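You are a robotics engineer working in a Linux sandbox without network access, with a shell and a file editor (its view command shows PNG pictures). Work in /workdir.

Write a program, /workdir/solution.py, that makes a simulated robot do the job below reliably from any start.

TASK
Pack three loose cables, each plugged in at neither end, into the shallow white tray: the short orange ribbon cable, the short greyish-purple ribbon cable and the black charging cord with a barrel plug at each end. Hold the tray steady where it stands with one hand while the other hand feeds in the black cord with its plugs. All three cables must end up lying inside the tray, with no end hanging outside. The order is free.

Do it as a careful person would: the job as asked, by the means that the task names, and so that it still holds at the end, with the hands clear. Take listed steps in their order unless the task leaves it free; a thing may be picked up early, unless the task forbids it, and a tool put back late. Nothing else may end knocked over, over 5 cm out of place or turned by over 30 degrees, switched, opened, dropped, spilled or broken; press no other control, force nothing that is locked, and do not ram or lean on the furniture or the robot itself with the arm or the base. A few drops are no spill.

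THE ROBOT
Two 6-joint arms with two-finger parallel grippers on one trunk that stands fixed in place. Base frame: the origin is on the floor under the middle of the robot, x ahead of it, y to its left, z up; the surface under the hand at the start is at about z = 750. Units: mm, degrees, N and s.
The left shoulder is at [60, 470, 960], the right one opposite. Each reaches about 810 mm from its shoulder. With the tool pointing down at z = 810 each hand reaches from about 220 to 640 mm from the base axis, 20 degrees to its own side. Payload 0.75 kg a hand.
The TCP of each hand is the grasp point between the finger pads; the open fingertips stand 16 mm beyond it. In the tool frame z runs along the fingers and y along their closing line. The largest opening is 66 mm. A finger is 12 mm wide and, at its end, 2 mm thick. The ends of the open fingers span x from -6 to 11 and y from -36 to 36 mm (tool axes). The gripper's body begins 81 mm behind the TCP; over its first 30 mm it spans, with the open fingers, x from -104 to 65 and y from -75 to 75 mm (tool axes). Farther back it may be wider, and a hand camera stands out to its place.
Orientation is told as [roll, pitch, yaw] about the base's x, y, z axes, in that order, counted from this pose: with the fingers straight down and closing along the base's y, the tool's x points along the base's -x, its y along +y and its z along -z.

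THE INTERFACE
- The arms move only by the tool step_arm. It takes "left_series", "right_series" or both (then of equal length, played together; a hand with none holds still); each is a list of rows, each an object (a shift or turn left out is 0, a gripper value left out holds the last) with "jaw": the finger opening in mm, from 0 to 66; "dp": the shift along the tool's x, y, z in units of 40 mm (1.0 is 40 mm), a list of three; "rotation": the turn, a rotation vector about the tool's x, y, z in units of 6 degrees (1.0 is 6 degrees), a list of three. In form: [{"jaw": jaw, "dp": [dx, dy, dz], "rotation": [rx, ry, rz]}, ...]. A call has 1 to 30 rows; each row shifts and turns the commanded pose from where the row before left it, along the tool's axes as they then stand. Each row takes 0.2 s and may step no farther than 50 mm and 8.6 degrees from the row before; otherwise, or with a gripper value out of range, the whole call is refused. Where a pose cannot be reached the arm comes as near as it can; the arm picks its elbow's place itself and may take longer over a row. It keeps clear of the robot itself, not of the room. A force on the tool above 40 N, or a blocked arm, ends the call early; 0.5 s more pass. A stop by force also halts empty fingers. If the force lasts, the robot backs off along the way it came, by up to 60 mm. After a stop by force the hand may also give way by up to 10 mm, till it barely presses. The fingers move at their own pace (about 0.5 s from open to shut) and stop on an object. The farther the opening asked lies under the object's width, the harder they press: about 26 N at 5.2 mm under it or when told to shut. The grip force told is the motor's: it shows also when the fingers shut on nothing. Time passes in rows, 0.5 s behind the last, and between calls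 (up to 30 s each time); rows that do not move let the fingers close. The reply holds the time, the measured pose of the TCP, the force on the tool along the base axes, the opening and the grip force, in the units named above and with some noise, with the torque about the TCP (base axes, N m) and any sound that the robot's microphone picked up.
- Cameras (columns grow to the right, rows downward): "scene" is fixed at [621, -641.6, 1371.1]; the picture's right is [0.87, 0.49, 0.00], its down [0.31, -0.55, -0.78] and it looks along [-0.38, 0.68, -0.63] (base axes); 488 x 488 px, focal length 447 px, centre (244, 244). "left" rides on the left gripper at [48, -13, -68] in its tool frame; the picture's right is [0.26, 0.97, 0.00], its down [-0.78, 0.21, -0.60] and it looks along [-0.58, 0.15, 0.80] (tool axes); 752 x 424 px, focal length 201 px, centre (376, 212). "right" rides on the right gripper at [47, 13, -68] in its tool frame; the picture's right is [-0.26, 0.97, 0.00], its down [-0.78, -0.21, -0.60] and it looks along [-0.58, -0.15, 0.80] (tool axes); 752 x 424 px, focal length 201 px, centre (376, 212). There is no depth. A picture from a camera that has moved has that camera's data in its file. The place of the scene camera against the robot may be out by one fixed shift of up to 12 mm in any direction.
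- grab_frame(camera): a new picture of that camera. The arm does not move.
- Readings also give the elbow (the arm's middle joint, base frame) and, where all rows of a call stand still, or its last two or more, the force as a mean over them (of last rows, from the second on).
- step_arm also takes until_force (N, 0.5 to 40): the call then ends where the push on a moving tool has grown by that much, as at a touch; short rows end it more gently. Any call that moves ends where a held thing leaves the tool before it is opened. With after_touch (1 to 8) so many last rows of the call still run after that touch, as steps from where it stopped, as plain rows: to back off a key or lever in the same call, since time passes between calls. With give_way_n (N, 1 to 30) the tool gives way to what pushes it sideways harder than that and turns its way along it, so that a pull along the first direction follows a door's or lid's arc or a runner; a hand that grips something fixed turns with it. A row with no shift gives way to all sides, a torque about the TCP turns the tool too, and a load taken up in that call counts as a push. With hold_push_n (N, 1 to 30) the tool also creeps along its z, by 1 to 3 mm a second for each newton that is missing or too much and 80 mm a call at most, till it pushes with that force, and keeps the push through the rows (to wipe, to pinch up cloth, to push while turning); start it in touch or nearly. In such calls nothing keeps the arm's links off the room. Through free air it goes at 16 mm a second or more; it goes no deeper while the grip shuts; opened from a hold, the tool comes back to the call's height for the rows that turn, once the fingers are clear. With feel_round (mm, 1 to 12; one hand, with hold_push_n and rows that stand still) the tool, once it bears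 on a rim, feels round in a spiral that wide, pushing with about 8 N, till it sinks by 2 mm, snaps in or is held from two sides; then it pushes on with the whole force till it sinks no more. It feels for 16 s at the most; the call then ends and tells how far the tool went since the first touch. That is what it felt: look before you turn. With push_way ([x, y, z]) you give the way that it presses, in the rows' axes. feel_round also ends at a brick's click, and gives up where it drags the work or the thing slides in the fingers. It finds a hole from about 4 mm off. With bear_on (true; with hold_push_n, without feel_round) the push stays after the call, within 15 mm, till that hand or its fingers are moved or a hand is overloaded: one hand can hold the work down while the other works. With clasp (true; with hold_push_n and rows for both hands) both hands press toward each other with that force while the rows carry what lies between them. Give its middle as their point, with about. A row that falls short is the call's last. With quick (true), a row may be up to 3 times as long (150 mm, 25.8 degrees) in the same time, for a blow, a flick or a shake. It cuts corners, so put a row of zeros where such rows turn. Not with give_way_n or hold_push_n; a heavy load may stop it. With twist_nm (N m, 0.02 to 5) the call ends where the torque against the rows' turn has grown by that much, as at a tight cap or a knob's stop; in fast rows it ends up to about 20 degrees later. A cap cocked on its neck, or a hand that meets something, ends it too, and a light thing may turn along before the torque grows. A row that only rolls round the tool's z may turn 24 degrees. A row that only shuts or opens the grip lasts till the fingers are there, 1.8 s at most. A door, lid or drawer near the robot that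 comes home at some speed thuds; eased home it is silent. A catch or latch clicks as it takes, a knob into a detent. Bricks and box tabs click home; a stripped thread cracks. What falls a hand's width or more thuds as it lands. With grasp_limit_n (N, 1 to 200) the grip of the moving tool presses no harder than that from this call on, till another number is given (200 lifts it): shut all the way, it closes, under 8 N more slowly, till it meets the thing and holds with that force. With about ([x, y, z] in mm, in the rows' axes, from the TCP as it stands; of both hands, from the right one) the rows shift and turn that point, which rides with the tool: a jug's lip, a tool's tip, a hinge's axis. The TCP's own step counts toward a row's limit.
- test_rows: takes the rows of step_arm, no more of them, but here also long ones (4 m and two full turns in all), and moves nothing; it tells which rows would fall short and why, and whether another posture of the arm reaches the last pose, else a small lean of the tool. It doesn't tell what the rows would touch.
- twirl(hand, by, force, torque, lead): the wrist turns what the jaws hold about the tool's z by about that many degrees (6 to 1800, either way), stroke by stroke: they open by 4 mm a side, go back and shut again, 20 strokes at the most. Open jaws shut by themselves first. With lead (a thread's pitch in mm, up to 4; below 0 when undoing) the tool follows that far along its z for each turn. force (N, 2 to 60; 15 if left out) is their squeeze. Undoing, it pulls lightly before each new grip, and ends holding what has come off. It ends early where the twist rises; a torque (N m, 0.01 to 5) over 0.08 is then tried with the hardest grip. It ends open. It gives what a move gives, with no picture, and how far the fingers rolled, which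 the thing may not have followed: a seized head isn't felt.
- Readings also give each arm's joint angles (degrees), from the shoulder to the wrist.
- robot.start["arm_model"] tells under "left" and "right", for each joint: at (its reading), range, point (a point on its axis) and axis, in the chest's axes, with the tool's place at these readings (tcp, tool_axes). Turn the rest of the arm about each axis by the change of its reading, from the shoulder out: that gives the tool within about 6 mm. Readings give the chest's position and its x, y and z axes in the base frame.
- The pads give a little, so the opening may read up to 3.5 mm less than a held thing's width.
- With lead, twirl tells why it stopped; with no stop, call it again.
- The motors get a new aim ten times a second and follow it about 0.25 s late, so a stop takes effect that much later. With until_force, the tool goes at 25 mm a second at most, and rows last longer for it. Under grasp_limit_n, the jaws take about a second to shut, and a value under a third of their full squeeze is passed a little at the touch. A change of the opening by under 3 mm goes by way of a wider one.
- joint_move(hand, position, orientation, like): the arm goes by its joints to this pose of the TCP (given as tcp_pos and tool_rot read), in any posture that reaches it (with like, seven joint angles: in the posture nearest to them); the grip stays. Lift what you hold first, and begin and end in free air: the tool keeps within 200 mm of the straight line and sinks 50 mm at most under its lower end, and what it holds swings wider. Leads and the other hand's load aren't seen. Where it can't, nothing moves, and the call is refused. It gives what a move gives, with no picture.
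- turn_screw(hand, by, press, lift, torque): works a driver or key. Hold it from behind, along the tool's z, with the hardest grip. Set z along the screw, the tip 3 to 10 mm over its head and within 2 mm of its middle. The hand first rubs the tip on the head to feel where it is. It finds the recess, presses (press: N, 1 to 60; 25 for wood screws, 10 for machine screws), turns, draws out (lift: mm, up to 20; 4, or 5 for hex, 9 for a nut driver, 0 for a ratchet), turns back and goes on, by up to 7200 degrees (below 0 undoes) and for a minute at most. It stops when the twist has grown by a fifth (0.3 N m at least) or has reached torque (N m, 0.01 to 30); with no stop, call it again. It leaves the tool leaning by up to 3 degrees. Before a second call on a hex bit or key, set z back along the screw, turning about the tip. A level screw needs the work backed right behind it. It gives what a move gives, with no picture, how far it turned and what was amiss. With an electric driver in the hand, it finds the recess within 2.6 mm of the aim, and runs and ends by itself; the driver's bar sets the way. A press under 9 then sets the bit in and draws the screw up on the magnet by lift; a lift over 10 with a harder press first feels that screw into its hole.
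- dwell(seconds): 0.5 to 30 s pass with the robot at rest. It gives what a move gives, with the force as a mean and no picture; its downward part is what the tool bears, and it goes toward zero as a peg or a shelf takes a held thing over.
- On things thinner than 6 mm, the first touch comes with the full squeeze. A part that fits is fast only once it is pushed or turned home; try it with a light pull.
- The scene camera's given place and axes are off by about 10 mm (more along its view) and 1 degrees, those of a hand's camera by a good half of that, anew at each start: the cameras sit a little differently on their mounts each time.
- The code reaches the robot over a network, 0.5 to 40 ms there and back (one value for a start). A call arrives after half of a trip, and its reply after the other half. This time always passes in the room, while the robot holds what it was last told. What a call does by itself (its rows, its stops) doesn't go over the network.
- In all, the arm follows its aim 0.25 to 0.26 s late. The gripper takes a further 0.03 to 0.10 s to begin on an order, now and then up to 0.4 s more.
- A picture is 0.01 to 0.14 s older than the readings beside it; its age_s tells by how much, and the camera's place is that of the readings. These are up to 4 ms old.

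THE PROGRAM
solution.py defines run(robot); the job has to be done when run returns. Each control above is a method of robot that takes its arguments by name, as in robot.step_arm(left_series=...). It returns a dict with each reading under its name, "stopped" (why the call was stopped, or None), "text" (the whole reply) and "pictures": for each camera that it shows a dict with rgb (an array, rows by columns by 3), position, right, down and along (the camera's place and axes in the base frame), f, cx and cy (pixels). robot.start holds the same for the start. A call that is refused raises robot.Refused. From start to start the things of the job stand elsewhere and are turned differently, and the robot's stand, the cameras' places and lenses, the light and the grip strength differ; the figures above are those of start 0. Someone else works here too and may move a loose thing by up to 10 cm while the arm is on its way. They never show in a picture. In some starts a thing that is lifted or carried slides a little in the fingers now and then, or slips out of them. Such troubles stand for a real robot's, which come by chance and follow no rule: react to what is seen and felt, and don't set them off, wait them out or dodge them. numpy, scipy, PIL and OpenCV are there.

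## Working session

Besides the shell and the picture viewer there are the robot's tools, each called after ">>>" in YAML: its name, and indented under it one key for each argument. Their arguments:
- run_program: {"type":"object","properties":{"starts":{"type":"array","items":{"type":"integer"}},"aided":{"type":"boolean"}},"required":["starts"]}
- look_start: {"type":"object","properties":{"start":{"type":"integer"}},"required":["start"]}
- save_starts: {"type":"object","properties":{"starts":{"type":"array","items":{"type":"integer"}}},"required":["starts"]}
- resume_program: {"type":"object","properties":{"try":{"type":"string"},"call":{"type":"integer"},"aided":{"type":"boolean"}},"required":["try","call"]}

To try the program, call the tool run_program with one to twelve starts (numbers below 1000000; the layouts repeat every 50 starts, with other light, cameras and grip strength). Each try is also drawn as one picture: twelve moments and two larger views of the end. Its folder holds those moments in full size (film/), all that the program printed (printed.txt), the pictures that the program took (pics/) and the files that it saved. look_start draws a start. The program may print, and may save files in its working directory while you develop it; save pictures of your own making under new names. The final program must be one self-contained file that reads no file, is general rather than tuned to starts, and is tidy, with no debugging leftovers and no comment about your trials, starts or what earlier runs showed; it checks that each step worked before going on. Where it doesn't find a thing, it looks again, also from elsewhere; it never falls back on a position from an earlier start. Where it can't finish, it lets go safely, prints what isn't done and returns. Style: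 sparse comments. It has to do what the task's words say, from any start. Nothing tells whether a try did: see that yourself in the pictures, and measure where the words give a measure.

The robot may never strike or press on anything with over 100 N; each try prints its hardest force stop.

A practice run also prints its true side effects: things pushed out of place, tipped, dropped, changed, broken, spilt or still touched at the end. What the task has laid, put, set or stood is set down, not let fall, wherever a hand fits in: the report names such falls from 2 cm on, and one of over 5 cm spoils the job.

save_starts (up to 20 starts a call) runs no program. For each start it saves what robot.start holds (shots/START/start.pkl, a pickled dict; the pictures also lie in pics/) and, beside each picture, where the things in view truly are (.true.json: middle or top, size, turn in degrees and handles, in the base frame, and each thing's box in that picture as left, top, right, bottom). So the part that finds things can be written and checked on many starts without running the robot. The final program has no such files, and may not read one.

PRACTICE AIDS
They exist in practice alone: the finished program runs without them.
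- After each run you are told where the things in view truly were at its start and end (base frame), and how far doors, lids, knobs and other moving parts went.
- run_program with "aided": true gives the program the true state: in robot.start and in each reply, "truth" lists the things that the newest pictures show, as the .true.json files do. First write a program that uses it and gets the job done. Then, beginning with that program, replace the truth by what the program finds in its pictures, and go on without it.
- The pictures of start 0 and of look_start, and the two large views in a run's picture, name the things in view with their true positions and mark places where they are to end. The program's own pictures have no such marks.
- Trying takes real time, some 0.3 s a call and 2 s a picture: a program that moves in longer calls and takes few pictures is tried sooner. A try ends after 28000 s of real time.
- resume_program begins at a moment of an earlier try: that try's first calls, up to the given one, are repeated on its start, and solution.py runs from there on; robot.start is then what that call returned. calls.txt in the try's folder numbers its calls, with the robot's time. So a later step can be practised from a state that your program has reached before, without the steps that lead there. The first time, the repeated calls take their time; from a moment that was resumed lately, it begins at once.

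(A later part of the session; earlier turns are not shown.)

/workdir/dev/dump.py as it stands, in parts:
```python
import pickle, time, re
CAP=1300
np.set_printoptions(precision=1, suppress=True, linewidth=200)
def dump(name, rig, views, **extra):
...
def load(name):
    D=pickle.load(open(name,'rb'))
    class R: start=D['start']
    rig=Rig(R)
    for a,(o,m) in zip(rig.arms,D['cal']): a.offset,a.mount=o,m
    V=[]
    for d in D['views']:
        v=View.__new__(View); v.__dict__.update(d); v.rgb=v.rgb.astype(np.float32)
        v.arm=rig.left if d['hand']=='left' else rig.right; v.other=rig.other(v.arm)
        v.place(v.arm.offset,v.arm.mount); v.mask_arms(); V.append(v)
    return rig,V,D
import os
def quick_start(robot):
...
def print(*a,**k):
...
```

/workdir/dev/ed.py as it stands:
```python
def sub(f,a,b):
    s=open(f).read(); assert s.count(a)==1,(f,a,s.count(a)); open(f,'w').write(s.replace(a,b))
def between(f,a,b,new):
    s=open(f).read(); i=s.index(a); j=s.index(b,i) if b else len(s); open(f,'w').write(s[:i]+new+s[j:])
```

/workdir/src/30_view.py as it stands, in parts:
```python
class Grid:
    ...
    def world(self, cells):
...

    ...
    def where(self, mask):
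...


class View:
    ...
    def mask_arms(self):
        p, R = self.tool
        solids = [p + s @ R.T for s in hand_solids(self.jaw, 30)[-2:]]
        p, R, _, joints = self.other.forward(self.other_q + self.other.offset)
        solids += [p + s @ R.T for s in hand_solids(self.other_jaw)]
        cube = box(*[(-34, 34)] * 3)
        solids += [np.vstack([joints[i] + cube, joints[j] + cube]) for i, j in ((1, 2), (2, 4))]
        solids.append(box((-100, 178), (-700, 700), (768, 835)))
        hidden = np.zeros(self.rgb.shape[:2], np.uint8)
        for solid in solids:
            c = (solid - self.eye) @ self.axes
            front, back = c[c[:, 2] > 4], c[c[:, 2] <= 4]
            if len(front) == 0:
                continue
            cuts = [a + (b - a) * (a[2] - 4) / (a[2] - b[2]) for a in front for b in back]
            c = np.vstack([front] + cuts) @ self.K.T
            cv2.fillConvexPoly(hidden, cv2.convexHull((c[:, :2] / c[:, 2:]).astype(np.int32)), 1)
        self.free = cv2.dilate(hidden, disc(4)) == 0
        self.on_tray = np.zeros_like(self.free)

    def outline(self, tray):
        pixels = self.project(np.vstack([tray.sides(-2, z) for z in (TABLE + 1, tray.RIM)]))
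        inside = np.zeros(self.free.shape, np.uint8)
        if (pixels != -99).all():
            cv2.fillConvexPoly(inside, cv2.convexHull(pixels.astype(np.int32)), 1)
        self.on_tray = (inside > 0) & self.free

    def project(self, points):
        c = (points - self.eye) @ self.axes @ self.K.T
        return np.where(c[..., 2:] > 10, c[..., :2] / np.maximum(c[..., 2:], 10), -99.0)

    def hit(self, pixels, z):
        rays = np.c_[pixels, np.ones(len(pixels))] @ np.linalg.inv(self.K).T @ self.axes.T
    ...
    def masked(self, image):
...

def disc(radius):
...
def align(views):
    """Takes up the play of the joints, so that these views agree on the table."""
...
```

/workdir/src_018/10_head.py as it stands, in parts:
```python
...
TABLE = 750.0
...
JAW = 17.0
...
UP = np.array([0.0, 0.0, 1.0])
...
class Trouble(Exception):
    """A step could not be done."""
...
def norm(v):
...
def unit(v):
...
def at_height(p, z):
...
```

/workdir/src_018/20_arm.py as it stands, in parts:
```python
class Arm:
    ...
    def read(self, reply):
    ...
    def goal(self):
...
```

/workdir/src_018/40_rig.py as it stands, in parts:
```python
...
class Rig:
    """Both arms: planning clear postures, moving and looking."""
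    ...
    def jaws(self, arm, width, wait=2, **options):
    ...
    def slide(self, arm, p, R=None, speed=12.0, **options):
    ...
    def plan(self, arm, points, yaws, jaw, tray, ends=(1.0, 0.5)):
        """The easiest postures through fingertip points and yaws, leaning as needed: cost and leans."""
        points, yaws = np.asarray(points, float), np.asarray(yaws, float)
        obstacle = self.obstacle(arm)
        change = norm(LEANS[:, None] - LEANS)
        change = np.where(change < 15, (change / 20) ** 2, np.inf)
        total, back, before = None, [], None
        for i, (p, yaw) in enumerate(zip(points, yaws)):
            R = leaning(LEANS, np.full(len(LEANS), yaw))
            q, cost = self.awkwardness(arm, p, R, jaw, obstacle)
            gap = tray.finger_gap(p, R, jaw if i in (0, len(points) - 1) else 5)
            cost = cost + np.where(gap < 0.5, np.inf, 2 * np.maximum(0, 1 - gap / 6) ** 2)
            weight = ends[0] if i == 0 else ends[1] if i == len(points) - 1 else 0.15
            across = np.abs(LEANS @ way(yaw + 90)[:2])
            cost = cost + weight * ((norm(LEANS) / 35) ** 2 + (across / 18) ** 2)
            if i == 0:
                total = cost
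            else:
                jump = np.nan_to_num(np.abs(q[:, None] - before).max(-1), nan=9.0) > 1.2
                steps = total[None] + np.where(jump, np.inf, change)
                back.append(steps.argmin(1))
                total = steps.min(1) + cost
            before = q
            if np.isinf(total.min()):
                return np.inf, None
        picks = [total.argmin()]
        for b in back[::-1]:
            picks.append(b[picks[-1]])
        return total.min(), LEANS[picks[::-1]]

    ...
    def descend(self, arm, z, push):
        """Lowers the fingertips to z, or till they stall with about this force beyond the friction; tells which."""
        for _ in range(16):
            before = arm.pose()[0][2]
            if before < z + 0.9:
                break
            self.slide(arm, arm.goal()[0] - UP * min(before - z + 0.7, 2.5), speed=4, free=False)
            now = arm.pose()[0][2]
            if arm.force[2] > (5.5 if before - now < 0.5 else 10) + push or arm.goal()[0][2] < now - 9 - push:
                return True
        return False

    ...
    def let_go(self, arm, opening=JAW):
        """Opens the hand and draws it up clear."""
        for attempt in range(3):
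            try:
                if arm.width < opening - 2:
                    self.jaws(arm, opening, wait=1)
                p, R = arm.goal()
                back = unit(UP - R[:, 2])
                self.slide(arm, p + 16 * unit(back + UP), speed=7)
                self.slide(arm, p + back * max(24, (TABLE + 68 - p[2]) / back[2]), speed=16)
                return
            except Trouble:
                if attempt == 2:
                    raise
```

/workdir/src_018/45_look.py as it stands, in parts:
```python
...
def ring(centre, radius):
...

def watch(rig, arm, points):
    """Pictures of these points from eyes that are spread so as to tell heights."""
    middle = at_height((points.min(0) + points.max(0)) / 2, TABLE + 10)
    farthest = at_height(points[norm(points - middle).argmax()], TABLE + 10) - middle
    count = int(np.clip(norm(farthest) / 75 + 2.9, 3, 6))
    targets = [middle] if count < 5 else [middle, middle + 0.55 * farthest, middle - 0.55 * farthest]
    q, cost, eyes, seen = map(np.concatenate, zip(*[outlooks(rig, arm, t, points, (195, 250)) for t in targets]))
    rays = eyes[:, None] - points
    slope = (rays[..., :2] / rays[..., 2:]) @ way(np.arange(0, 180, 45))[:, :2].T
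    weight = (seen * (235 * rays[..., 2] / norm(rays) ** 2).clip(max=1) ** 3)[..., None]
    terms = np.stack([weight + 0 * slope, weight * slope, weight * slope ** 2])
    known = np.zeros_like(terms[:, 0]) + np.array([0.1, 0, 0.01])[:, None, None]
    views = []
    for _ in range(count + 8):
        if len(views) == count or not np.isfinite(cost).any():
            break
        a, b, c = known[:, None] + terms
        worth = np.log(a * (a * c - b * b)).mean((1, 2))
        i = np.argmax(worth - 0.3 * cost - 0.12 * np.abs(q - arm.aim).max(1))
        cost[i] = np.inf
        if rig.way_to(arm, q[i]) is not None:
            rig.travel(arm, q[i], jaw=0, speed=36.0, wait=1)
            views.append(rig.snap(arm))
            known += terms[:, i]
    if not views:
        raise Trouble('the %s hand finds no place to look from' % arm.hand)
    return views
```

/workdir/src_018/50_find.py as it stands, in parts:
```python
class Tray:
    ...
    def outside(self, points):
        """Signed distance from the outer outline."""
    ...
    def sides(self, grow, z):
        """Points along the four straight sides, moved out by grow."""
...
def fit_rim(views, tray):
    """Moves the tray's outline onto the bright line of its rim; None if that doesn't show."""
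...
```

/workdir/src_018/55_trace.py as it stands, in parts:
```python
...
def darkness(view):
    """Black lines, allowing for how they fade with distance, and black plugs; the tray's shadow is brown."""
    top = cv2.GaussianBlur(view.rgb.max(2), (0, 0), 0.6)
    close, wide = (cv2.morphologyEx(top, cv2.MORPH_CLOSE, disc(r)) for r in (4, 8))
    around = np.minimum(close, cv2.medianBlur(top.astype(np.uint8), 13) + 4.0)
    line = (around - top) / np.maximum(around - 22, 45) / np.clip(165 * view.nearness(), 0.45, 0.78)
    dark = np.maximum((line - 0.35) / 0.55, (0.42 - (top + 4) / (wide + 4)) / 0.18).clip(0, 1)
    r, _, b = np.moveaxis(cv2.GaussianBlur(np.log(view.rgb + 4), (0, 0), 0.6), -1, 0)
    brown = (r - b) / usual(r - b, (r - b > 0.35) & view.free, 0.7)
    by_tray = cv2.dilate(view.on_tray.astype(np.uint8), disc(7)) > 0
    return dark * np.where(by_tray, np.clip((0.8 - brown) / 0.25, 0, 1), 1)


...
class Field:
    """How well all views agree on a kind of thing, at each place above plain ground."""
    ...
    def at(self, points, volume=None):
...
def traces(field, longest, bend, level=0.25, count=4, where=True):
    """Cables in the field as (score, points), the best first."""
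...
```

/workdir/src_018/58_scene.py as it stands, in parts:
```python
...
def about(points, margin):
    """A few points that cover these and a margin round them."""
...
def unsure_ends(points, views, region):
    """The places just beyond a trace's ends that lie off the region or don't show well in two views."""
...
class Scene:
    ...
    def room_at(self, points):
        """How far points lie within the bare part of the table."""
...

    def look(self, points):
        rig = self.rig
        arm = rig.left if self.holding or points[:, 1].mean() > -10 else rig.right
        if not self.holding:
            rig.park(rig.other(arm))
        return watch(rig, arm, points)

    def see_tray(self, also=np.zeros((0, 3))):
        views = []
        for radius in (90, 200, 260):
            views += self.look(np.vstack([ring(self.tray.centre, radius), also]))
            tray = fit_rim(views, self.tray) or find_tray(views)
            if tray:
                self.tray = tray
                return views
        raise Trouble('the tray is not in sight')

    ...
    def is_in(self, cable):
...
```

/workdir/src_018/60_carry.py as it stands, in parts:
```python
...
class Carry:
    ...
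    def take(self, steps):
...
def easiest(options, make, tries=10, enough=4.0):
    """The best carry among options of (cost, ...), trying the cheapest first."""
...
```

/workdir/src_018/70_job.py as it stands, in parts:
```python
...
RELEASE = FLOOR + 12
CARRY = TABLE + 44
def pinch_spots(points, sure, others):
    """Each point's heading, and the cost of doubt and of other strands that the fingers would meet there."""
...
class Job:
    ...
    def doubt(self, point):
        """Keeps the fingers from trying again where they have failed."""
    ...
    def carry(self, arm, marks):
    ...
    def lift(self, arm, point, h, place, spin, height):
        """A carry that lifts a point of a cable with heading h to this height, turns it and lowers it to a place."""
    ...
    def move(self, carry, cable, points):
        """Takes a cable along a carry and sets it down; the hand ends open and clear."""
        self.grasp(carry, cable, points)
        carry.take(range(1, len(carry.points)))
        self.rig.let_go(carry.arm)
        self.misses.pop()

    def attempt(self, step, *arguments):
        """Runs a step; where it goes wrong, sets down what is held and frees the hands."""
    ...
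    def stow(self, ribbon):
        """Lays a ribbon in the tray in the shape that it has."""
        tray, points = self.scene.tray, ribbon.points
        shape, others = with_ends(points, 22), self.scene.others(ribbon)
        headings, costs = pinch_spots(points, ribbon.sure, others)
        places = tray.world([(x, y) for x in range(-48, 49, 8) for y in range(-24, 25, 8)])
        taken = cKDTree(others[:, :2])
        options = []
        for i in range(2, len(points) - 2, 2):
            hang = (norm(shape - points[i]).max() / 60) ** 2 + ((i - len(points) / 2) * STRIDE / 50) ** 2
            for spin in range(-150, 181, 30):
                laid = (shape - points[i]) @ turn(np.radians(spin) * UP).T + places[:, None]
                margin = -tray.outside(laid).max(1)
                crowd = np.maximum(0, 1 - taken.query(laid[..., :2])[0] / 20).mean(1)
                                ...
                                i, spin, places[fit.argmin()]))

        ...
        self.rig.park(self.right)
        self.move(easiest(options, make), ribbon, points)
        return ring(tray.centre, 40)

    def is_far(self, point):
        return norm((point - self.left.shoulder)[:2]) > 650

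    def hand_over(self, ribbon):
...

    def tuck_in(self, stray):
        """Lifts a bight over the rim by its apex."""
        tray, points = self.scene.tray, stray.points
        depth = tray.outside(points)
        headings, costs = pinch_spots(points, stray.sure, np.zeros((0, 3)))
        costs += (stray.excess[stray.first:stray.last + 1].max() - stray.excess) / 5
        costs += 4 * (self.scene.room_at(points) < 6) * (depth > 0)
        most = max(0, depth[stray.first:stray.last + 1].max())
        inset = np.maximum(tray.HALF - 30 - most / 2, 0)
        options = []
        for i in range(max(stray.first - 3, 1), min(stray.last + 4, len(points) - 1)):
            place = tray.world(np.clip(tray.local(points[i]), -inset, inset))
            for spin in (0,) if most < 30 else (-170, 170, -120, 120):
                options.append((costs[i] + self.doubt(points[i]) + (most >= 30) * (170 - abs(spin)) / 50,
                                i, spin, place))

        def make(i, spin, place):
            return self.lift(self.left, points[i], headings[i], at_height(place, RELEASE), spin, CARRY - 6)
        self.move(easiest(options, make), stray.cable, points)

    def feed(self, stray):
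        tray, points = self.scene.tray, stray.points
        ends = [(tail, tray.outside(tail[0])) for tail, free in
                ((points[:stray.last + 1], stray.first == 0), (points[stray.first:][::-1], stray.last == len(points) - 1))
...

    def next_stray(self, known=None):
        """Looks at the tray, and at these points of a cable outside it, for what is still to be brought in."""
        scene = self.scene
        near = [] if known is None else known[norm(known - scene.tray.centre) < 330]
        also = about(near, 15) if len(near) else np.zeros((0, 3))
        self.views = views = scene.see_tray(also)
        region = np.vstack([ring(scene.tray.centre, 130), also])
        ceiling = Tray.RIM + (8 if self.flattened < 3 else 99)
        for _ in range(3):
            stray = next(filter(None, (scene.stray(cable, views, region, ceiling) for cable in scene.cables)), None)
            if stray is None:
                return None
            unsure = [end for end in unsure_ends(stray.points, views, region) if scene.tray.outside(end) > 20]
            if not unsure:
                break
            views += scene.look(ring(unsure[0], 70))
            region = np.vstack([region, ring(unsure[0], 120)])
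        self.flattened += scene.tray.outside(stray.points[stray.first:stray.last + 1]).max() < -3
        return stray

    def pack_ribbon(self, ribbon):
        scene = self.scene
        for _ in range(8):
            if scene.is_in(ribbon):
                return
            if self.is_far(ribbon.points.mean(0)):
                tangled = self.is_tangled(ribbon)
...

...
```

View /workdir/v/s.png

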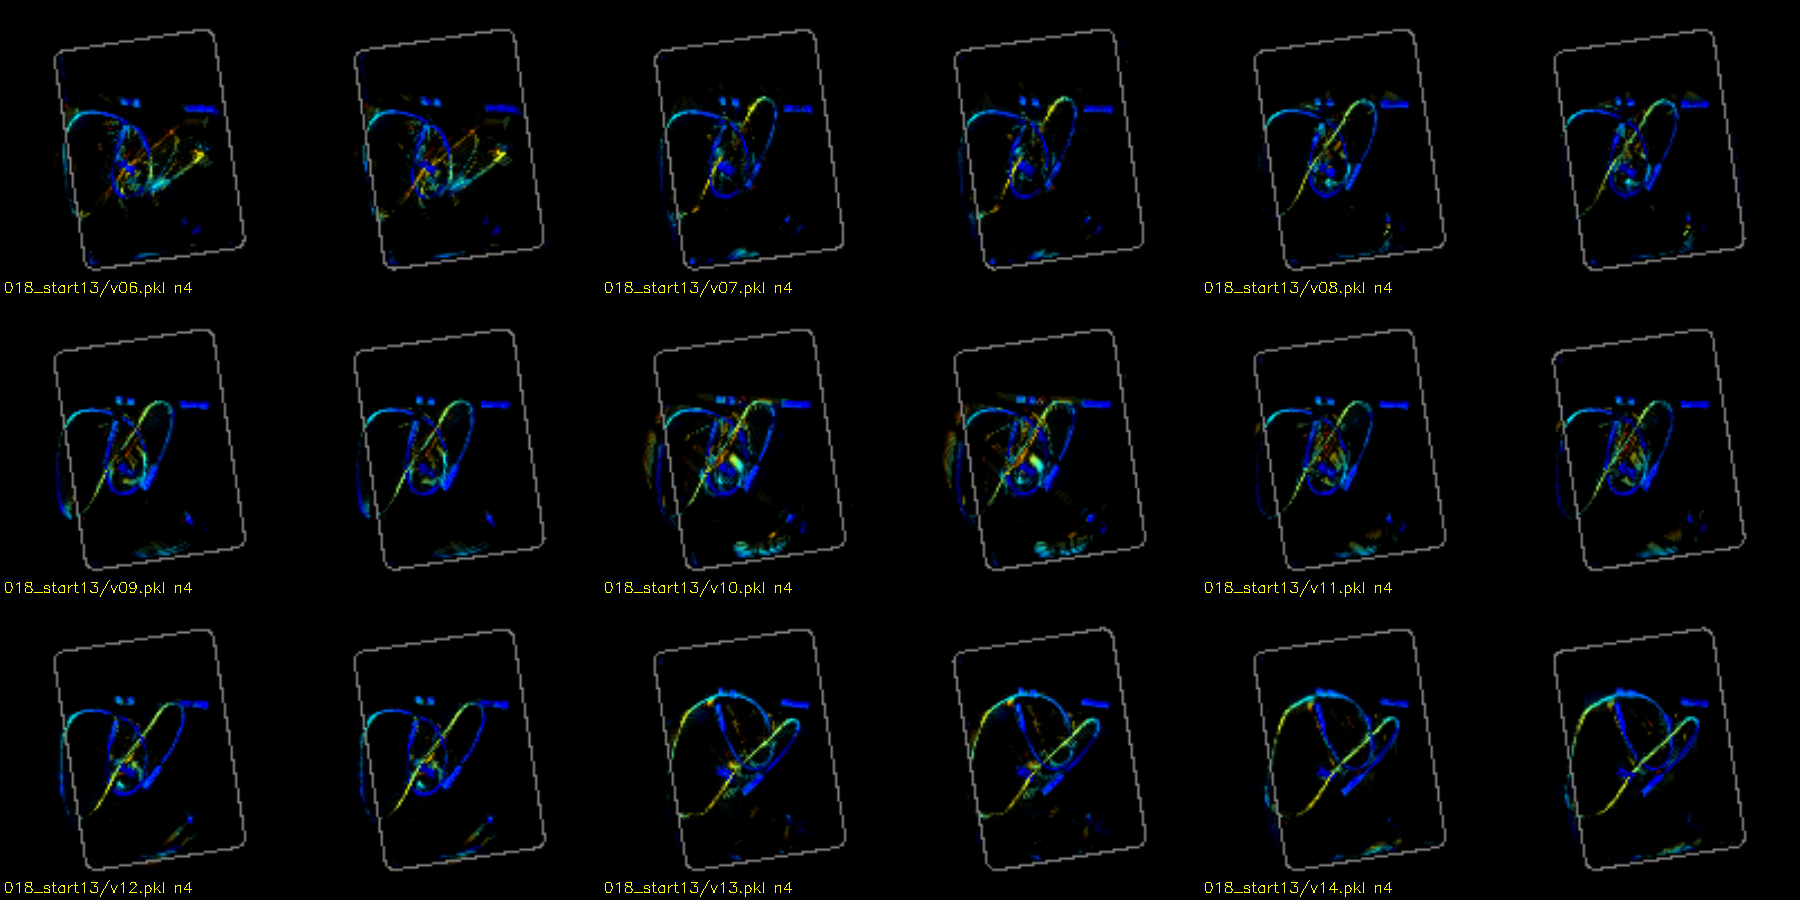

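```bash
cd /workdir && cat dev/t_det.py; cat > dev/t_raw.py <<'E'
import sys,glob
exec(''.join(open(f).read() for f in sorted(glob.glob('/workdir/src/*.py')))+open('/workdir/dev/dump.py').read())
rows=[]
for f in sys.argv[1:]:
    rig,V,D=load(f); tray=Tray(*D['tray']); A=[];B=[]
    for v in V:
        v.outline(tray); d=v.masked(darkness(v))
        P=v.project(tray.sides(25,760)); c=(P.min(0)+P.max(0))/2; r=(P.max(0)-P.min(0)).max()/2
        M=np.array([[200/r,0,200-c[0]*200/r],[0,200/r,200-c[1]*200/r]])
        A.append(cv2.warpAffine(v.rgb[...,::-1].astype(np.uint8),M,(400,400),flags=cv2.INTER_CUBIC))
        B.append(np.dstack([cv2.warpAffine(np.nan_to_num(d*255,nan=60).astype(np.uint8),M,(400,400))]*3))
        print((v.eye-tray.centre).round())
    for X in (A,B):
        X+=[X[0]*0]*(-len(X)%4)
        rows+=[np.hstack(X[i:i+4]) for i in range(0,len(X),4)]
cv2.imwrite('v/s.png',np.vstack(rows))
E
python3 dev/t_raw.py runs/018_start13/v14.pkl runs/018_start13/v11.pkl
```

```text
import sys,glob
exec(''.join(open(f).read() for f in sorted(glob.glob('/workdir/src/*.py')))+open('/workdir/dev/dump.py').read())
rows=[]
for a in sys.argv[1:]:
    f,k=a.split(':'); rig,V,D=load(f); tray=Tray(*D['tray']); kind={'o':orangeness,'p':purpleness,'d':darkness}[k]
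    T=[]
    for v in V[:4]:
        if hasattr(v,'outline'): v.outline(tray)
        c=v.project(tray.centre).astype(int); M=np.float32([[1,0,100-c[0]],[0,1,100-c[1]]])
        T+=[cv2.warpAffine(x.astype(np.uint8),M,(200,200)) for x in (v.rgb[...,::-1],np.dstack([np.nan_to_num(v.masked(kind(v)))*255]*3))]
    rows.append(np.hstack(T+[np.zeros((200,200,3),np.uint8)]*(8-len(T))))
cv2.imwrite('v/s.png',np.vstack(rows))
[-36.  30. 196.]
[ 96.  65. 165.]
[ -1. -83. 185.]
[-115.  -19.  162.]
[ 95.  66. 164.]
[-79.   2. 184.]
[ -7. 115. 163.]
[ 35. -33. 195.]
```

View /workdir/v/s.png

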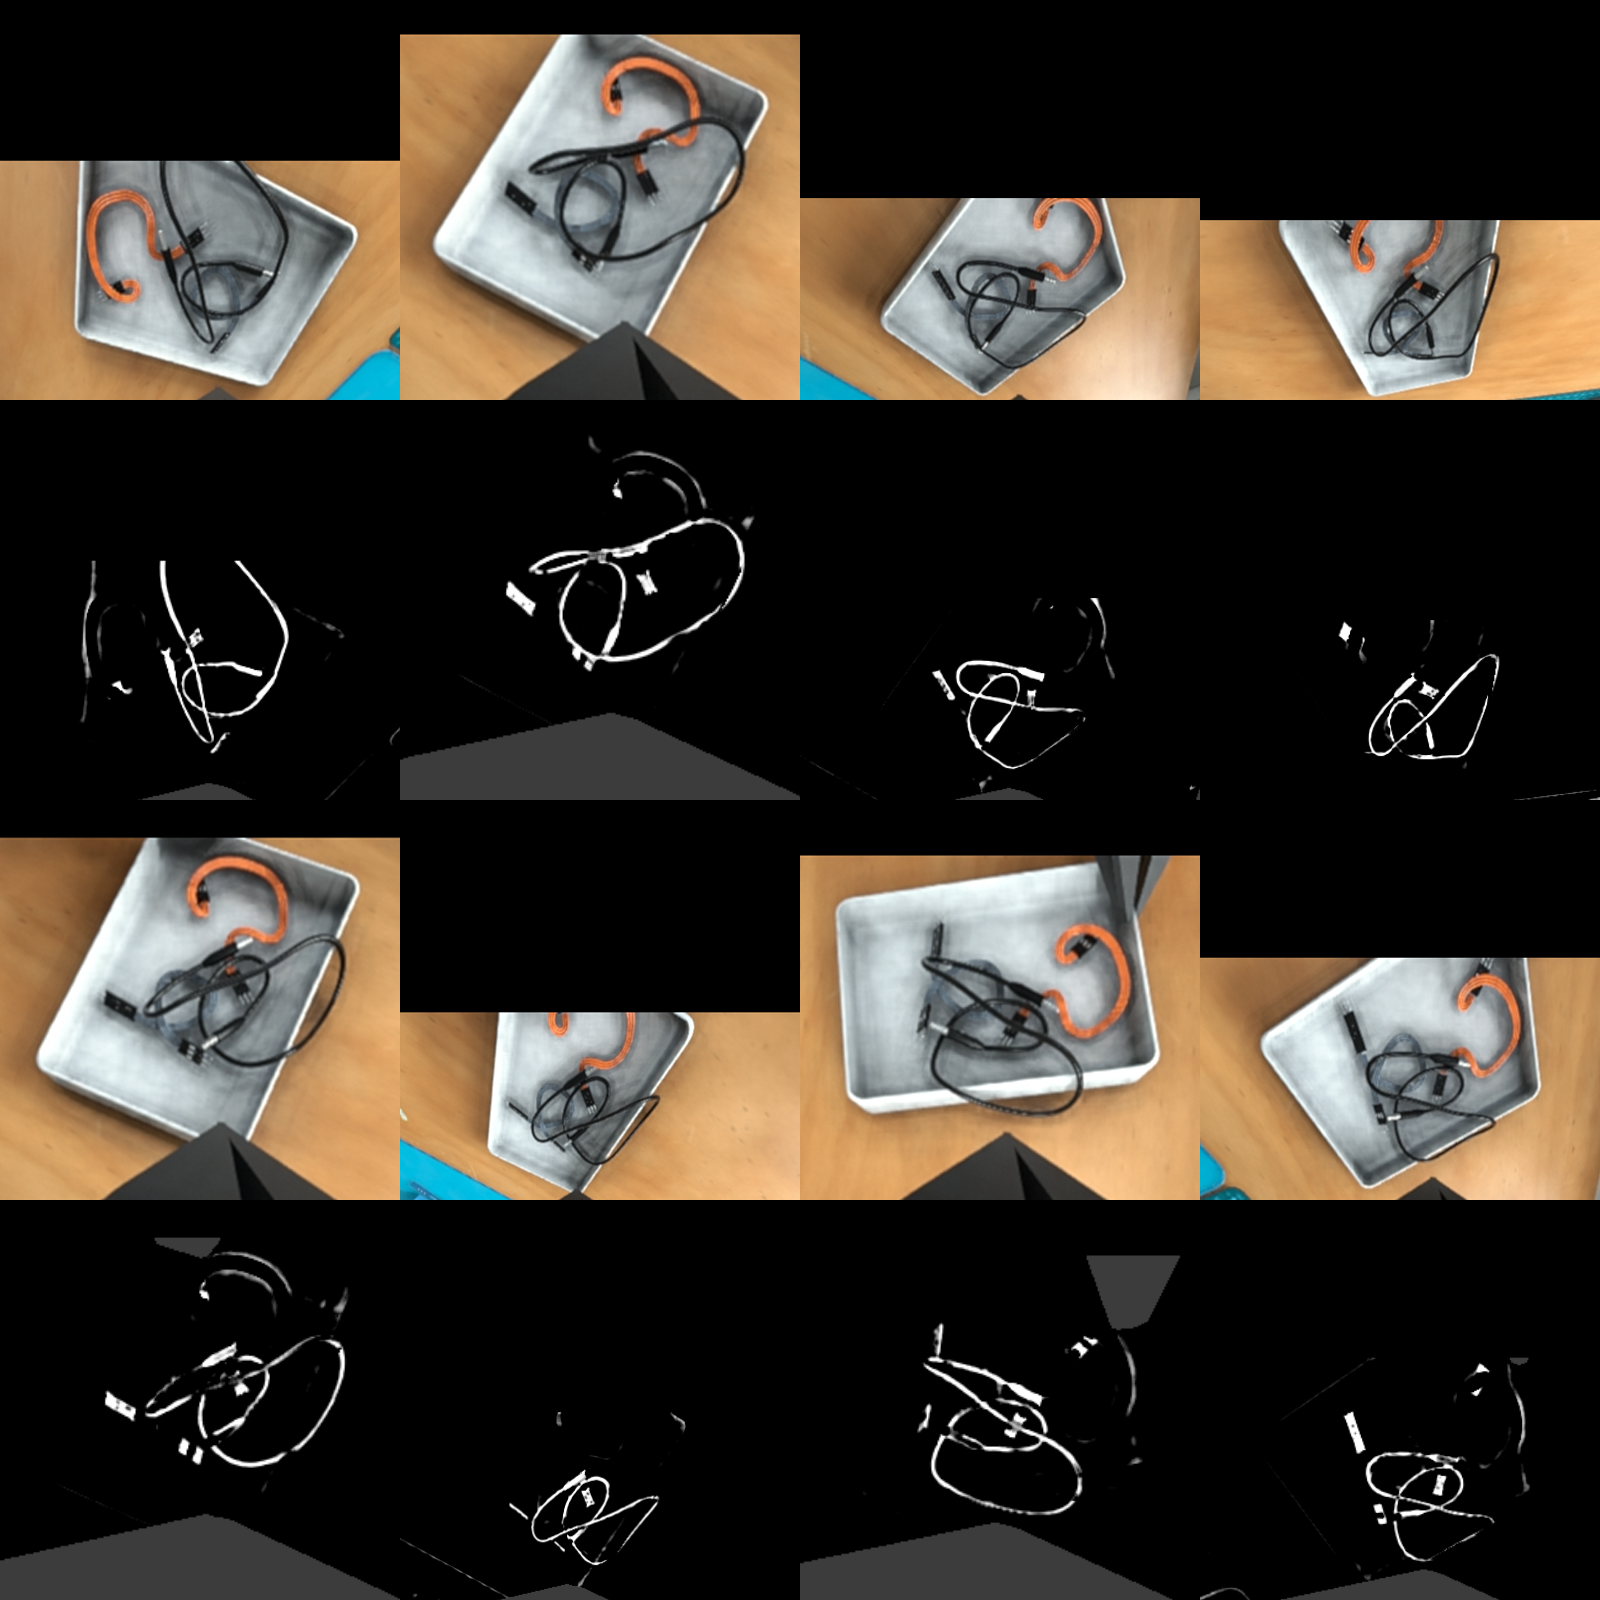

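```bash
cd /workdir && python3 - <<'E'
exec(open('dev/ed.py').read())
between('src/30_view.py','    def outline(self, tray):','    def project(self','''    def outline(self, tray):
        """Marks the pixels that show the tray, and those that show it or the shadow at its foot."""
        self.on_tray = self.silhouette(np.vstack([tray.sides(-2, z) for z in (TABLE + 1, tray.RIM)]))
        self.by_tray = self.on_tray | self.silhouette(tray.sides(7, TABLE))

    def silhouette(self, points):
        pixels, inside = self.project(points), np.zeros(self.free.shape, np.uint8)
        if (pixels != -99).all():
            cv2.fillConvexPoly(inside, cv2.convexHull(pixels.astype(np.int32)), 1)
        return (inside > 0) & self.free

''')
sub('src/30_view.py',"self.on_tray = np.zeros_like(self.free)","self.on_tray = self.by_tray = np.zeros_like(self.free)")
sub('src/55_trace.py',"""    by_tray = cv2.dilate(view.on_tray.astype(np.uint8), disc(7)) > 0
    return dark * np.where(by_tray,""","""    return dark * np.where(view.by_tray,""")
E
cat > dev/t_al2.py <<'E'
import sys,glob
exec(''.join(open(f).read() for f in sorted(glob.glob('/workdir/src/*.py')))+open('/workdir/dev/dump.py').read())
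Z=[]
for f in sys.argv[1:]:
    rig,V,D=load(f); tray=Tray(*D['tray']); R=D['region']; o=[]
    for k in (0,1):
        if k: align(V); tray=fit_rim(V,tray) or tray
        F=Field(V,darkness,R.min(0)-40,R.max(0)+40,tray); val=F.value.max(0)
        tr=traces(F,470,32,count=2) or [(0,R[:2])]
        o+=[tr[0][0],F.at(tr[0][1]).mean(),np.sort(val.ravel())[-200:].mean(),(F.value*(F.depth>-1)*(F.depth<35)).max(0).__gt__(0.5).sum()]
    print(f[5:],len(V),' '.join('%.2f'%x for x in o),flush=True); Z.append(o)
print(np.round(np.mean(Z,0),3).tolist())
E
(python3 dev/t_al2.py runs/018_start1[124]/v0[2-9].pkl > v/a1.txt &  python3 dev/t_al2.py runs/018_start1[78]/v0[2-9].pkl runs/017_start[567]/v0[3-6].pkl > v/a2.txt; wait); cat v/a1.txt v/a2.txt; python3 dev/t_raw.py runs/018_start13/v14.pkl runs/018_start13/v11.pkl >/dev/null
```

```text
018_start11/v02.pkl 3 1.77 0.69 0.34 0.00 2.02 0.75 0.37 0.00
018_start11/v03.pkl 4 2.55 0.43 0.59 18.00 2.39 0.42 0.60 14.00
018_start11/v04.pkl 3 1.72 0.68 0.33 0.00 1.77 0.69 0.36 0.00
018_start11/v05.pkl 4 1.91 0.73 0.47 7.00 1.70 0.38 0.47 6.00
018_start11/v06.pkl 7 1.20 0.55 0.49 0.00 1.25 0.56 0.50 0.00
018_start11/v07.pkl 4 1.41 0.60 0.54 31.00 1.50 0.55 0.54 31.00
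018_start11/v08.pkl 3 1.34 0.70 0.34 0.00 1.86 0.71 0.39 0.00
018_start11/v09.pkl 4 1.54 0.63 0.57 0.00 1.56 0.64 0.57 0.00
018_start12/v02.pkl 4 1.15 0.54 0.43 12.00 2.17 0.79 0.43 10.00
018_start12/v03.pkl 4 1.92 0.63 0.56 7.00 1.67 0.67 0.56 10.00
018_start12/v04.pkl 5 40.95 0.71 0.88 0.00 42.37 0.73 0.93 0.00
018_start12/v05.pkl 8 47.82 0.69 0.88 0.00 49.06 0.71 0.92 0.00
018_start12/v06.pkl 11 46.32 0.68 0.87 0.00 47.27 0.69 0.92 0.00
018_start12/v07.pkl 5 51.31 0.72 0.91 77.00 53.05 0.74 0.94 85.00
018_start12/v08.pkl 8 51.74 0.73 0.92 77.00 54.06 0.75 0.95 86.00
018_start12/v09.pkl 5 55.12 0.77 0.94 99.00 56.65 0.79 0.96 93.00
018_start14/v02.pkl 4 52.71 0.74 0.95 0.00 54.98 0.76 0.95 0.00
018_start14/v03.pkl 5 59.55 0.84 0.97 27.00 60.63 0.85 0.98 27.00
018_start14/v04.pkl 8 57.79 0.79 0.95 37.00 60.74 0.81 0.97 32.00
018_start14/v05.pkl 6 64.55 0.85 0.98 0.00 62.41 0.83 0.98 0.00
018_start14/v06.pkl 9 63.31 0.84 0.98 0.00 63.69 0.84 0.98 0.00
018_start14/v07.pkl 5 45.09 0.71 0.96 331.00 47.71 0.74 0.96 328.00
018_start14/v08.pkl 4 39.77 0.65 0.95 553.00 44.23 0.70 0.96 570.00
018_start14/v09.pkl 4 42.73 0.61 0.97 0.00 42.33 0.68 0.97 0.00
[30.636, 0.688, 0.74, 53.167, 31.543, 0.7, 0.756, 53.833]
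018_start17/v02.pkl 12 29.12 0.56 0.80 0.00 33.85 0.61 0.83 0.00
018_start17/v03.pkl 3 2.10 0.77 0.41 0.00 2.19 0.80 0.43 0.00
018_start17/v04.pkl 4 2.79 0.50 0.52 0.00 2.67 0.47 0.51 0.00
018_start17/v05.pkl 5 39.37 0.67 0.89 0.00 40.50 0.68 0.90 0.00
018_start17/v06.pkl 11 35.04 0.62 0.85 0.00 38.04 0.65 0.88 0.00
018_start17/v07.pkl 5 37.96 0.65 0.87 0.00 43.14 0.70 0.92 1.00
018_start17/v08.pkl 11 35.96 0.63 0.85 1.00 40.49 0.68 0.90 1.00
018_start17/v09.pkl 5 40.95 0.69 0.89 0.00 42.02 0.70 0.92 0.00
018_start18/v02.pkl 3 12.97 0.52 0.72 0.00 13.68 0.54 0.72 0.00
018_start18/v03.pkl 6 23.33 0.47 0.80 49.00 26.99 0.50 0.85 42.00
018_start18/v04.pkl 3 6.75 0.62 0.67 36.00 1.81 0.70 0.68 42.00
018_start18/v05.pkl 4 3.19 0.52 0.52 31.00 3.25 0.52 0.52 31.00
018_start18/v06.pkl 4 3.68 0.41 0.56 0.00 3.78 0.41 0.56 0.00
018_start18/v07.pkl 5 50.61 0.72 0.93 228.00 53.73 0.75 0.94 245.00
018_start18/v08.pkl 6 50.11 0.72 0.94 2.00 53.83 0.75 0.96 0.00
018_start18/v09.pkl 5 38.55 0.63 0.92 28.00 40.54 0.64 0.93 26.00
017_start5/v03.pkl 4 2.45 0.56 0.49 33.00 3.08 0.56 0.49 28.00
017_start5/v04.pkl 5 47.95 0.70 0.91 0.00 52.23 0.73 0.95 0.00
017_start5/v05.pkl 3 2.19 0.80 0.50 30.00 2.04 0.76 0.50 37.00
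017_start5/v06.pkl 6 2.01 0.75 0.44 21.00 2.16 0.68 0.47 28.00
017_start6/v03.pkl 5 54.62 0.76 0.94 0.00 57.98 0.79 0.97 0.00
017_start6/v04.pkl 6 54.38 0.75 0.95 12.00 61.24 0.82 0.98 7.00
017_start6/v05.pkl 5 42.73 0.64 0.93 27.00 54.97 0.72 0.96 35.00
017_start6/v06.pkl 4 26.12 0.47 0.89 128.00 32.74 0.57 0.94 196.00
017_start7/v03.pkl 6 61.78 0.83 0.96 0.00 64.48 0.85 0.98 0.00
017_start7/v04.pkl 3 1.75 0.40 0.48 0.00 2.26 0.44 0.48 0.00
017_start7/v05.pkl 4 3.39 0.46 0.46 0.00 3.53 0.47 0.48 0.00
017_start7/v06.pkl 3 1.65 0.40 0.47 0.00 2.09 0.44 0.45 0.00
[25.481, 0.615, 0.734, 22.357, 27.832, 0.641, 0.753, 25.679]
```

View /workdir/v/s.png

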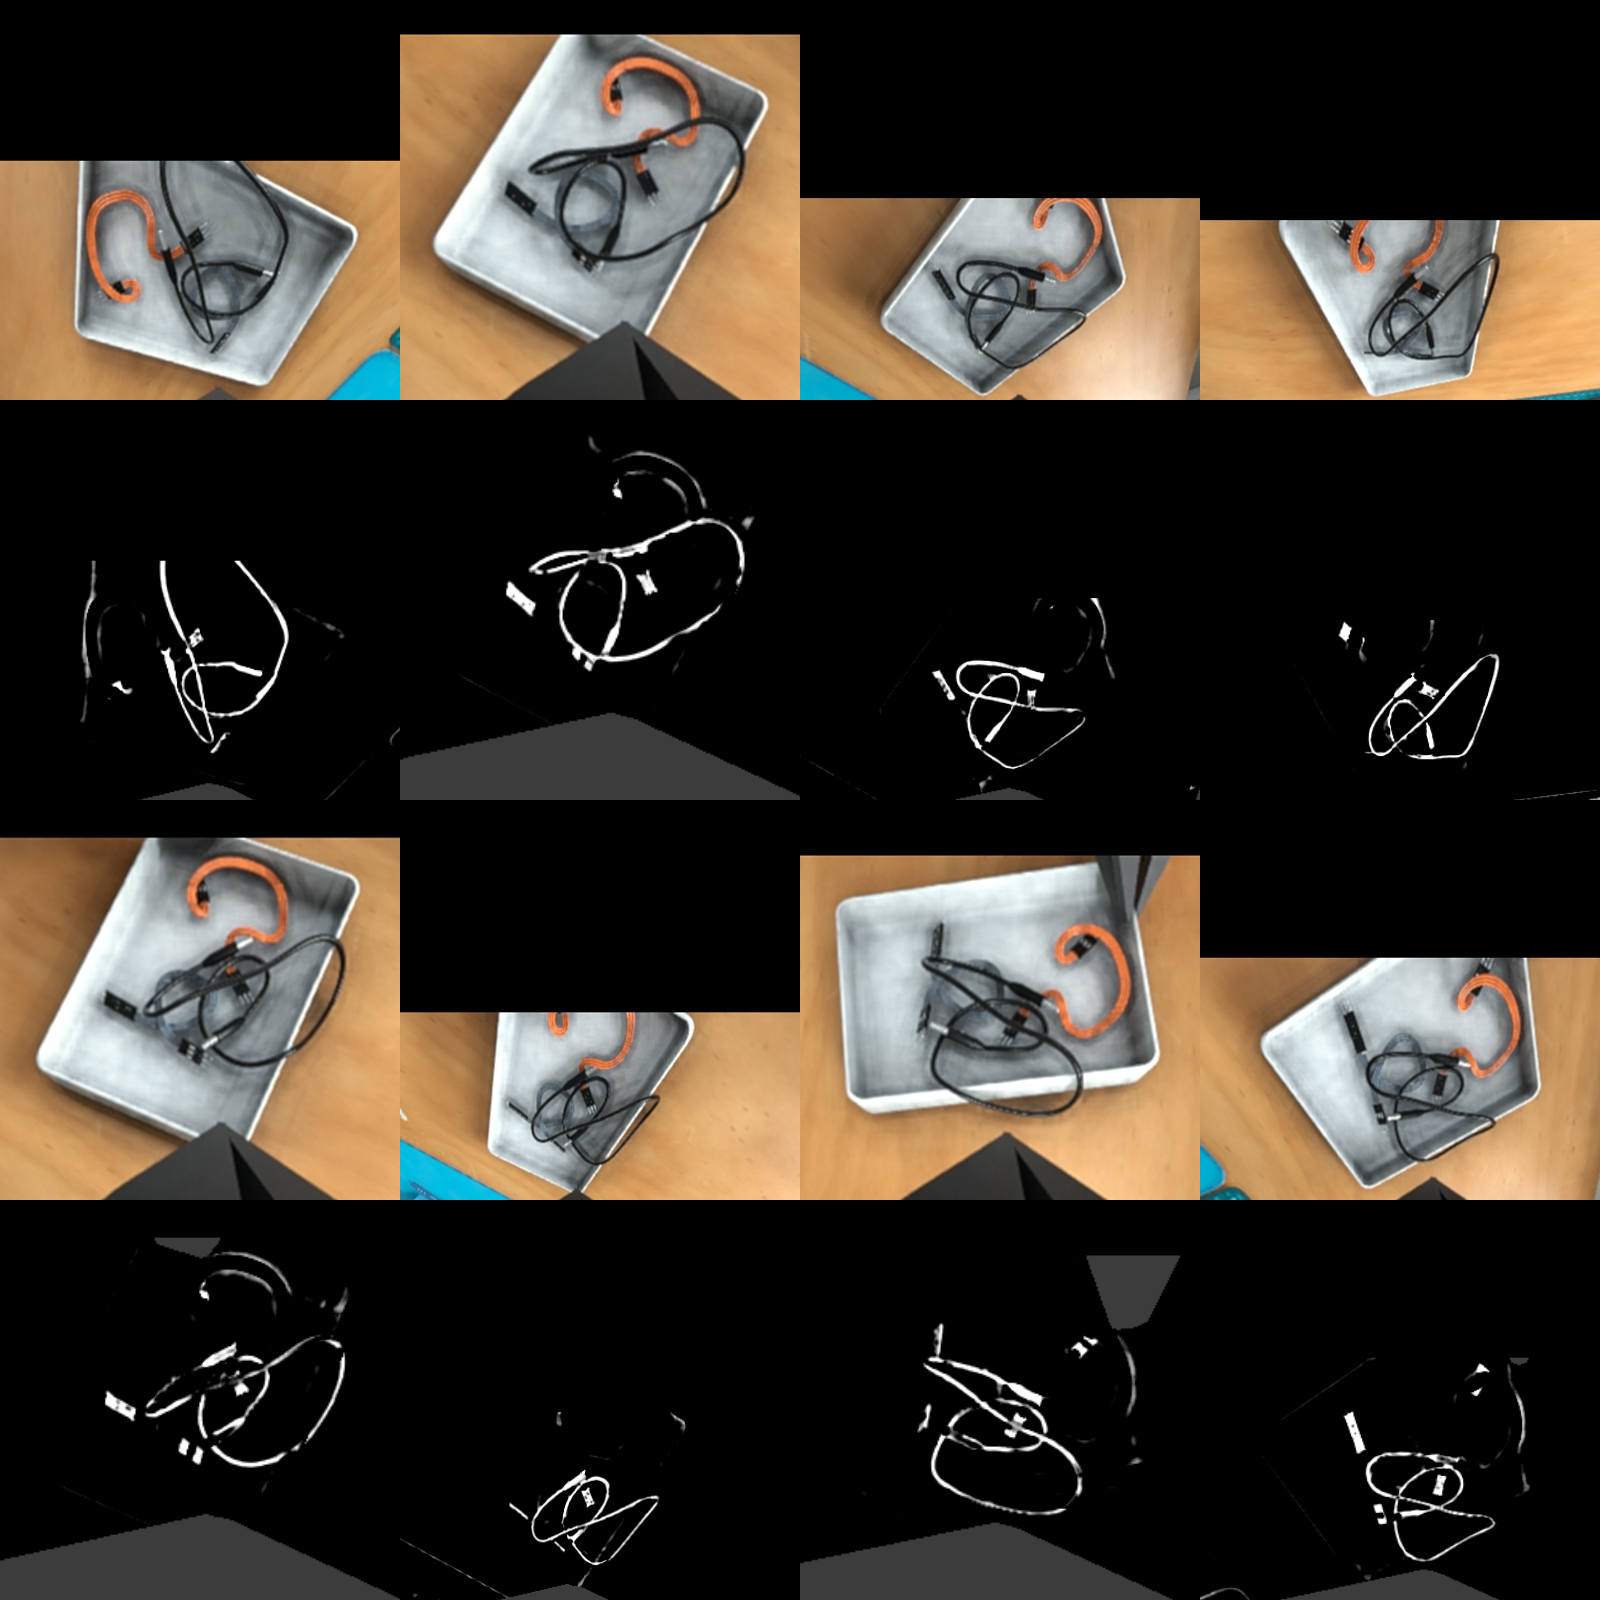

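```bash
cd /workdir && python3 - <<'E'
exec(open('dev/ed.py').read())
# looking
sub('src/45_look.py','def watch(rig, arm, points):','def watch(rig, arm, points, least):')
sub('src/45_look.py','count = int(np.clip(norm(farthest) / 75 + 2.9, 3, 6))','count = max(least, min(int(norm(farthest) / 75 + 2.9), 6))')
sub('src/45_look.py',"""        raise Trouble('the %s hand finds no place to look from' % arm.hand)
""","""        raise Trouble('the %s hand finds no place to look from' % arm.hand)
    align(views)
""")
sub('src/58_scene.py','def look(self, points):','def look(self, points, least=3):')
sub('src/58_scene.py','return watch(rig, arm, points)','return watch(rig, arm, points, least)')
sub('src/58_scene.py','def see_tray(self, also=np.zeros((0, 3))):','def see_tray(self, also=np.zeros((0, 3)), least=4):')
sub('src/58_scene.py',"""            views += self.look(np.vstack([ring(self.tray.centre, radius), also]))""","""            views += self.look(np.vstack([ring(self.tray.centre, radius), also]), least)""")
sub('src/58_scene.py',"for radius in (90, 200, 260):","for radius in (100, 200, 260):")
between('src/70_job.py','    def next_stray(self','    def pack_ribbon','''    def next_stray(self, known=None):
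        """Looks at the tray, and at these points of a cable outside it, for what is still to be brought in."""
        scene = self.scene
        near = [] if known is None else known[norm(known - scene.tray.centre) < 330]
        also = about(near, 15) if len(near) else np.zeros((0, 3))
        self.views = views = scene.see_tray(also, least=7)
        region = np.vstack([ring(scene.tray.centre, 130), also])
        ceiling = Tray.RIM + (8 if self.flattened < 3 else 99)
        for looks in range(3):
            stray = next(filter(None, (scene.stray(cable, views, region, ceiling) for cable in scene.cables)), None)
            if stray is None:
                return None
            ends = stray.points[[0, -1]] if looks == 0 else unsure_ends(stray.points, views, region)
            ends = ends[scene.tray.outside(ends) > 20]
            if len(ends) == 0 or looks == 2:
                break
            views += scene.look(ring(ends[0], 70))
            region = np.vstack([region, ring(ends[0], 120)])
        self.flattened += scene.tray.outside(stray.points[stray.first:stray.last + 1]).max() < -3
        return stray

''')
# leaning across a cable
sub('src/40_rig.py','(across / 18) ** 2','(across / 11) ** 2')
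sub('src/70_job.py',"""        self.move(easiest(options, make), ribbon, points)
        return ring(tray.centre, 40)

    def is_far(self, point):
        return norm((point - self.left.shoulder)[:2]) > 650
""","""        self.move(easiest(options, make, tries=16, enough=1.5), ribbon, points)
        return ring(tray.centre, 40)

    def is_far(self, point, reach=650):
        return norm((point - self.left.shoulder)[:2]) > reach
""")
sub('src/70_job.py',"""        for _ in range(8):
            if scene.is_in(ribbon):
                return
            if self.is_far(ribbon.points.mean(0)):""","""        for tries in range(8):
            if scene.is_in(ribbon):
                return
            middle = ribbon.points.mean(0)
            if self.is_far(middle, 570 if tries % 4 == 2 and middle[1] < 40 else 650):""")
# a touch on the way down
sub('src/40_rig.py',"""            if before < z + 0.9:
                break
""","""            if before < z + 0.9:
                break
            if arm.force[2] > 16 + push:
                return True
""")
# letting go
sub('src/70_job.py',"""        self.rig.let_go(carry.arm)
        self.misses.pop()

    def attempt""","""        for opening in (JAW, 30):
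            self.rig.let_go(carry.arm, opening)
            if opening > JAW or self.rig.is_empty(carry.arm):
                break
            carry.take([-1])
        self.misses.pop()

    def attempt""")
sub('src/40_rig.py',"""                if attempt == 2:
                    raise
""","""                if attempt == 2:
                    raise

    def is_empty(self, arm):
        """Rises clear of tall loops and shuts the fingers to feel whether one has come along."""
        p, R = arm.goal()
        with suppress(Trouble):
            self.slide(arm, p + 25 * unit(UP - R[:, 2]), speed=16)
        self.jaws(arm, 0, wait=1, grasp_limit_n=15)
        return arm.width < 1.4
""")
between('src/70_job.py','    def tuck_in(self','    def feed(self','''    def tuck_in(self, stray):
        """Lifts a bight over the rim, by its apex or as near to that as the fingers fit."""
        tray, points = self.scene.tray, stray.points
        depth, local = tray.outside(points), tray.local(points)
        apex = stray.first + stray.excess[stray.first:stray.last + 1].argmax()
        headings, costs = pinch_spots(points, stray.sure, np.zeros((0, 3)))
        costs += (stray.excess[apex] - stray.excess).clip(0) / 8
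        costs += 4 * (self.scene.room_at(points) < 6) * (depth > 0)
        most = max(0, depth[stray.first:stray.last + 1].max())
        inset, room = np.maximum(tray.HALF - 32 - most / 2, 0), tray.HALF - 22
        inward = np.clip(local[apex], -inset, inset) - local[apex]
        options = []
        for i in range(max(stray.first - 12, 1), min(stray.last + 13, len(points) - 1)):
            place = tray.world(np.clip(local[i] + inward, -room, room))
            for spin in (0,) if most < 30 else (-170, 170, -120, 120):
                cost = costs[i] + self.doubt(points[i]) + abs(i - apex) / 12 + (most >= 30) * (170 - abs(spin)) / 50
                options.append((cost, i, spin, place))

        def make(i, spin, place):
            return self.lift(self.left, points[i], headings[i], at_height(place, RELEASE), spin, CARRY)
        self.move(easiest(options, make, tries=24, enough=2.5), stray.cable, points)

''')
sub('dev/dump.py','CAP=1300','CAP=1900')
sub('dev/dump.py',"        rig=Rig(R)" if False else "    return rig,V,D\n","    if not name.startswith('/workdir/cal') and 'cal/' not in name: align(V)\n    return rig,V,D\n")
E
sh dev/mk.sh && python3 dev/t_st.py 'runs/018_start13/v0[6-9].pkl,runs/018_start13/v1*.pkl' && python3 dev/sheet.py 'v/t/m*.png' v/s.png 3 1.0
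```

```text
runs/018_start13/v06.pkl - - -
runs/018_start13/v07.pkl 43..86/87 e11 - -
runs/018_start13/v08.pkl 0..19/82 e5 - -
runs/018_start13/v09.pkl 48..92/94 e13 - -
runs/018_start13/v10.pkl 43..58/59 e13 - -
runs/018_start13/v11.pkl 65..80/81 e14 - -
runs/018_start13/v12.pkl 48..91/93 e11 - -
runs/018_start13/v13.pkl 31..76/107 e8 - -
runs/018_start13/v14.pkl 0..53/54 e7 - -  File "<stdin>", line 79
    ""","""                if attempt == 2:
        ^^^^^^^^^^^^^^^^^^^^^^^^^^^^^^^^^^^
SyntaxError: invalid syntax. Perhaps you forgot a comma?
```

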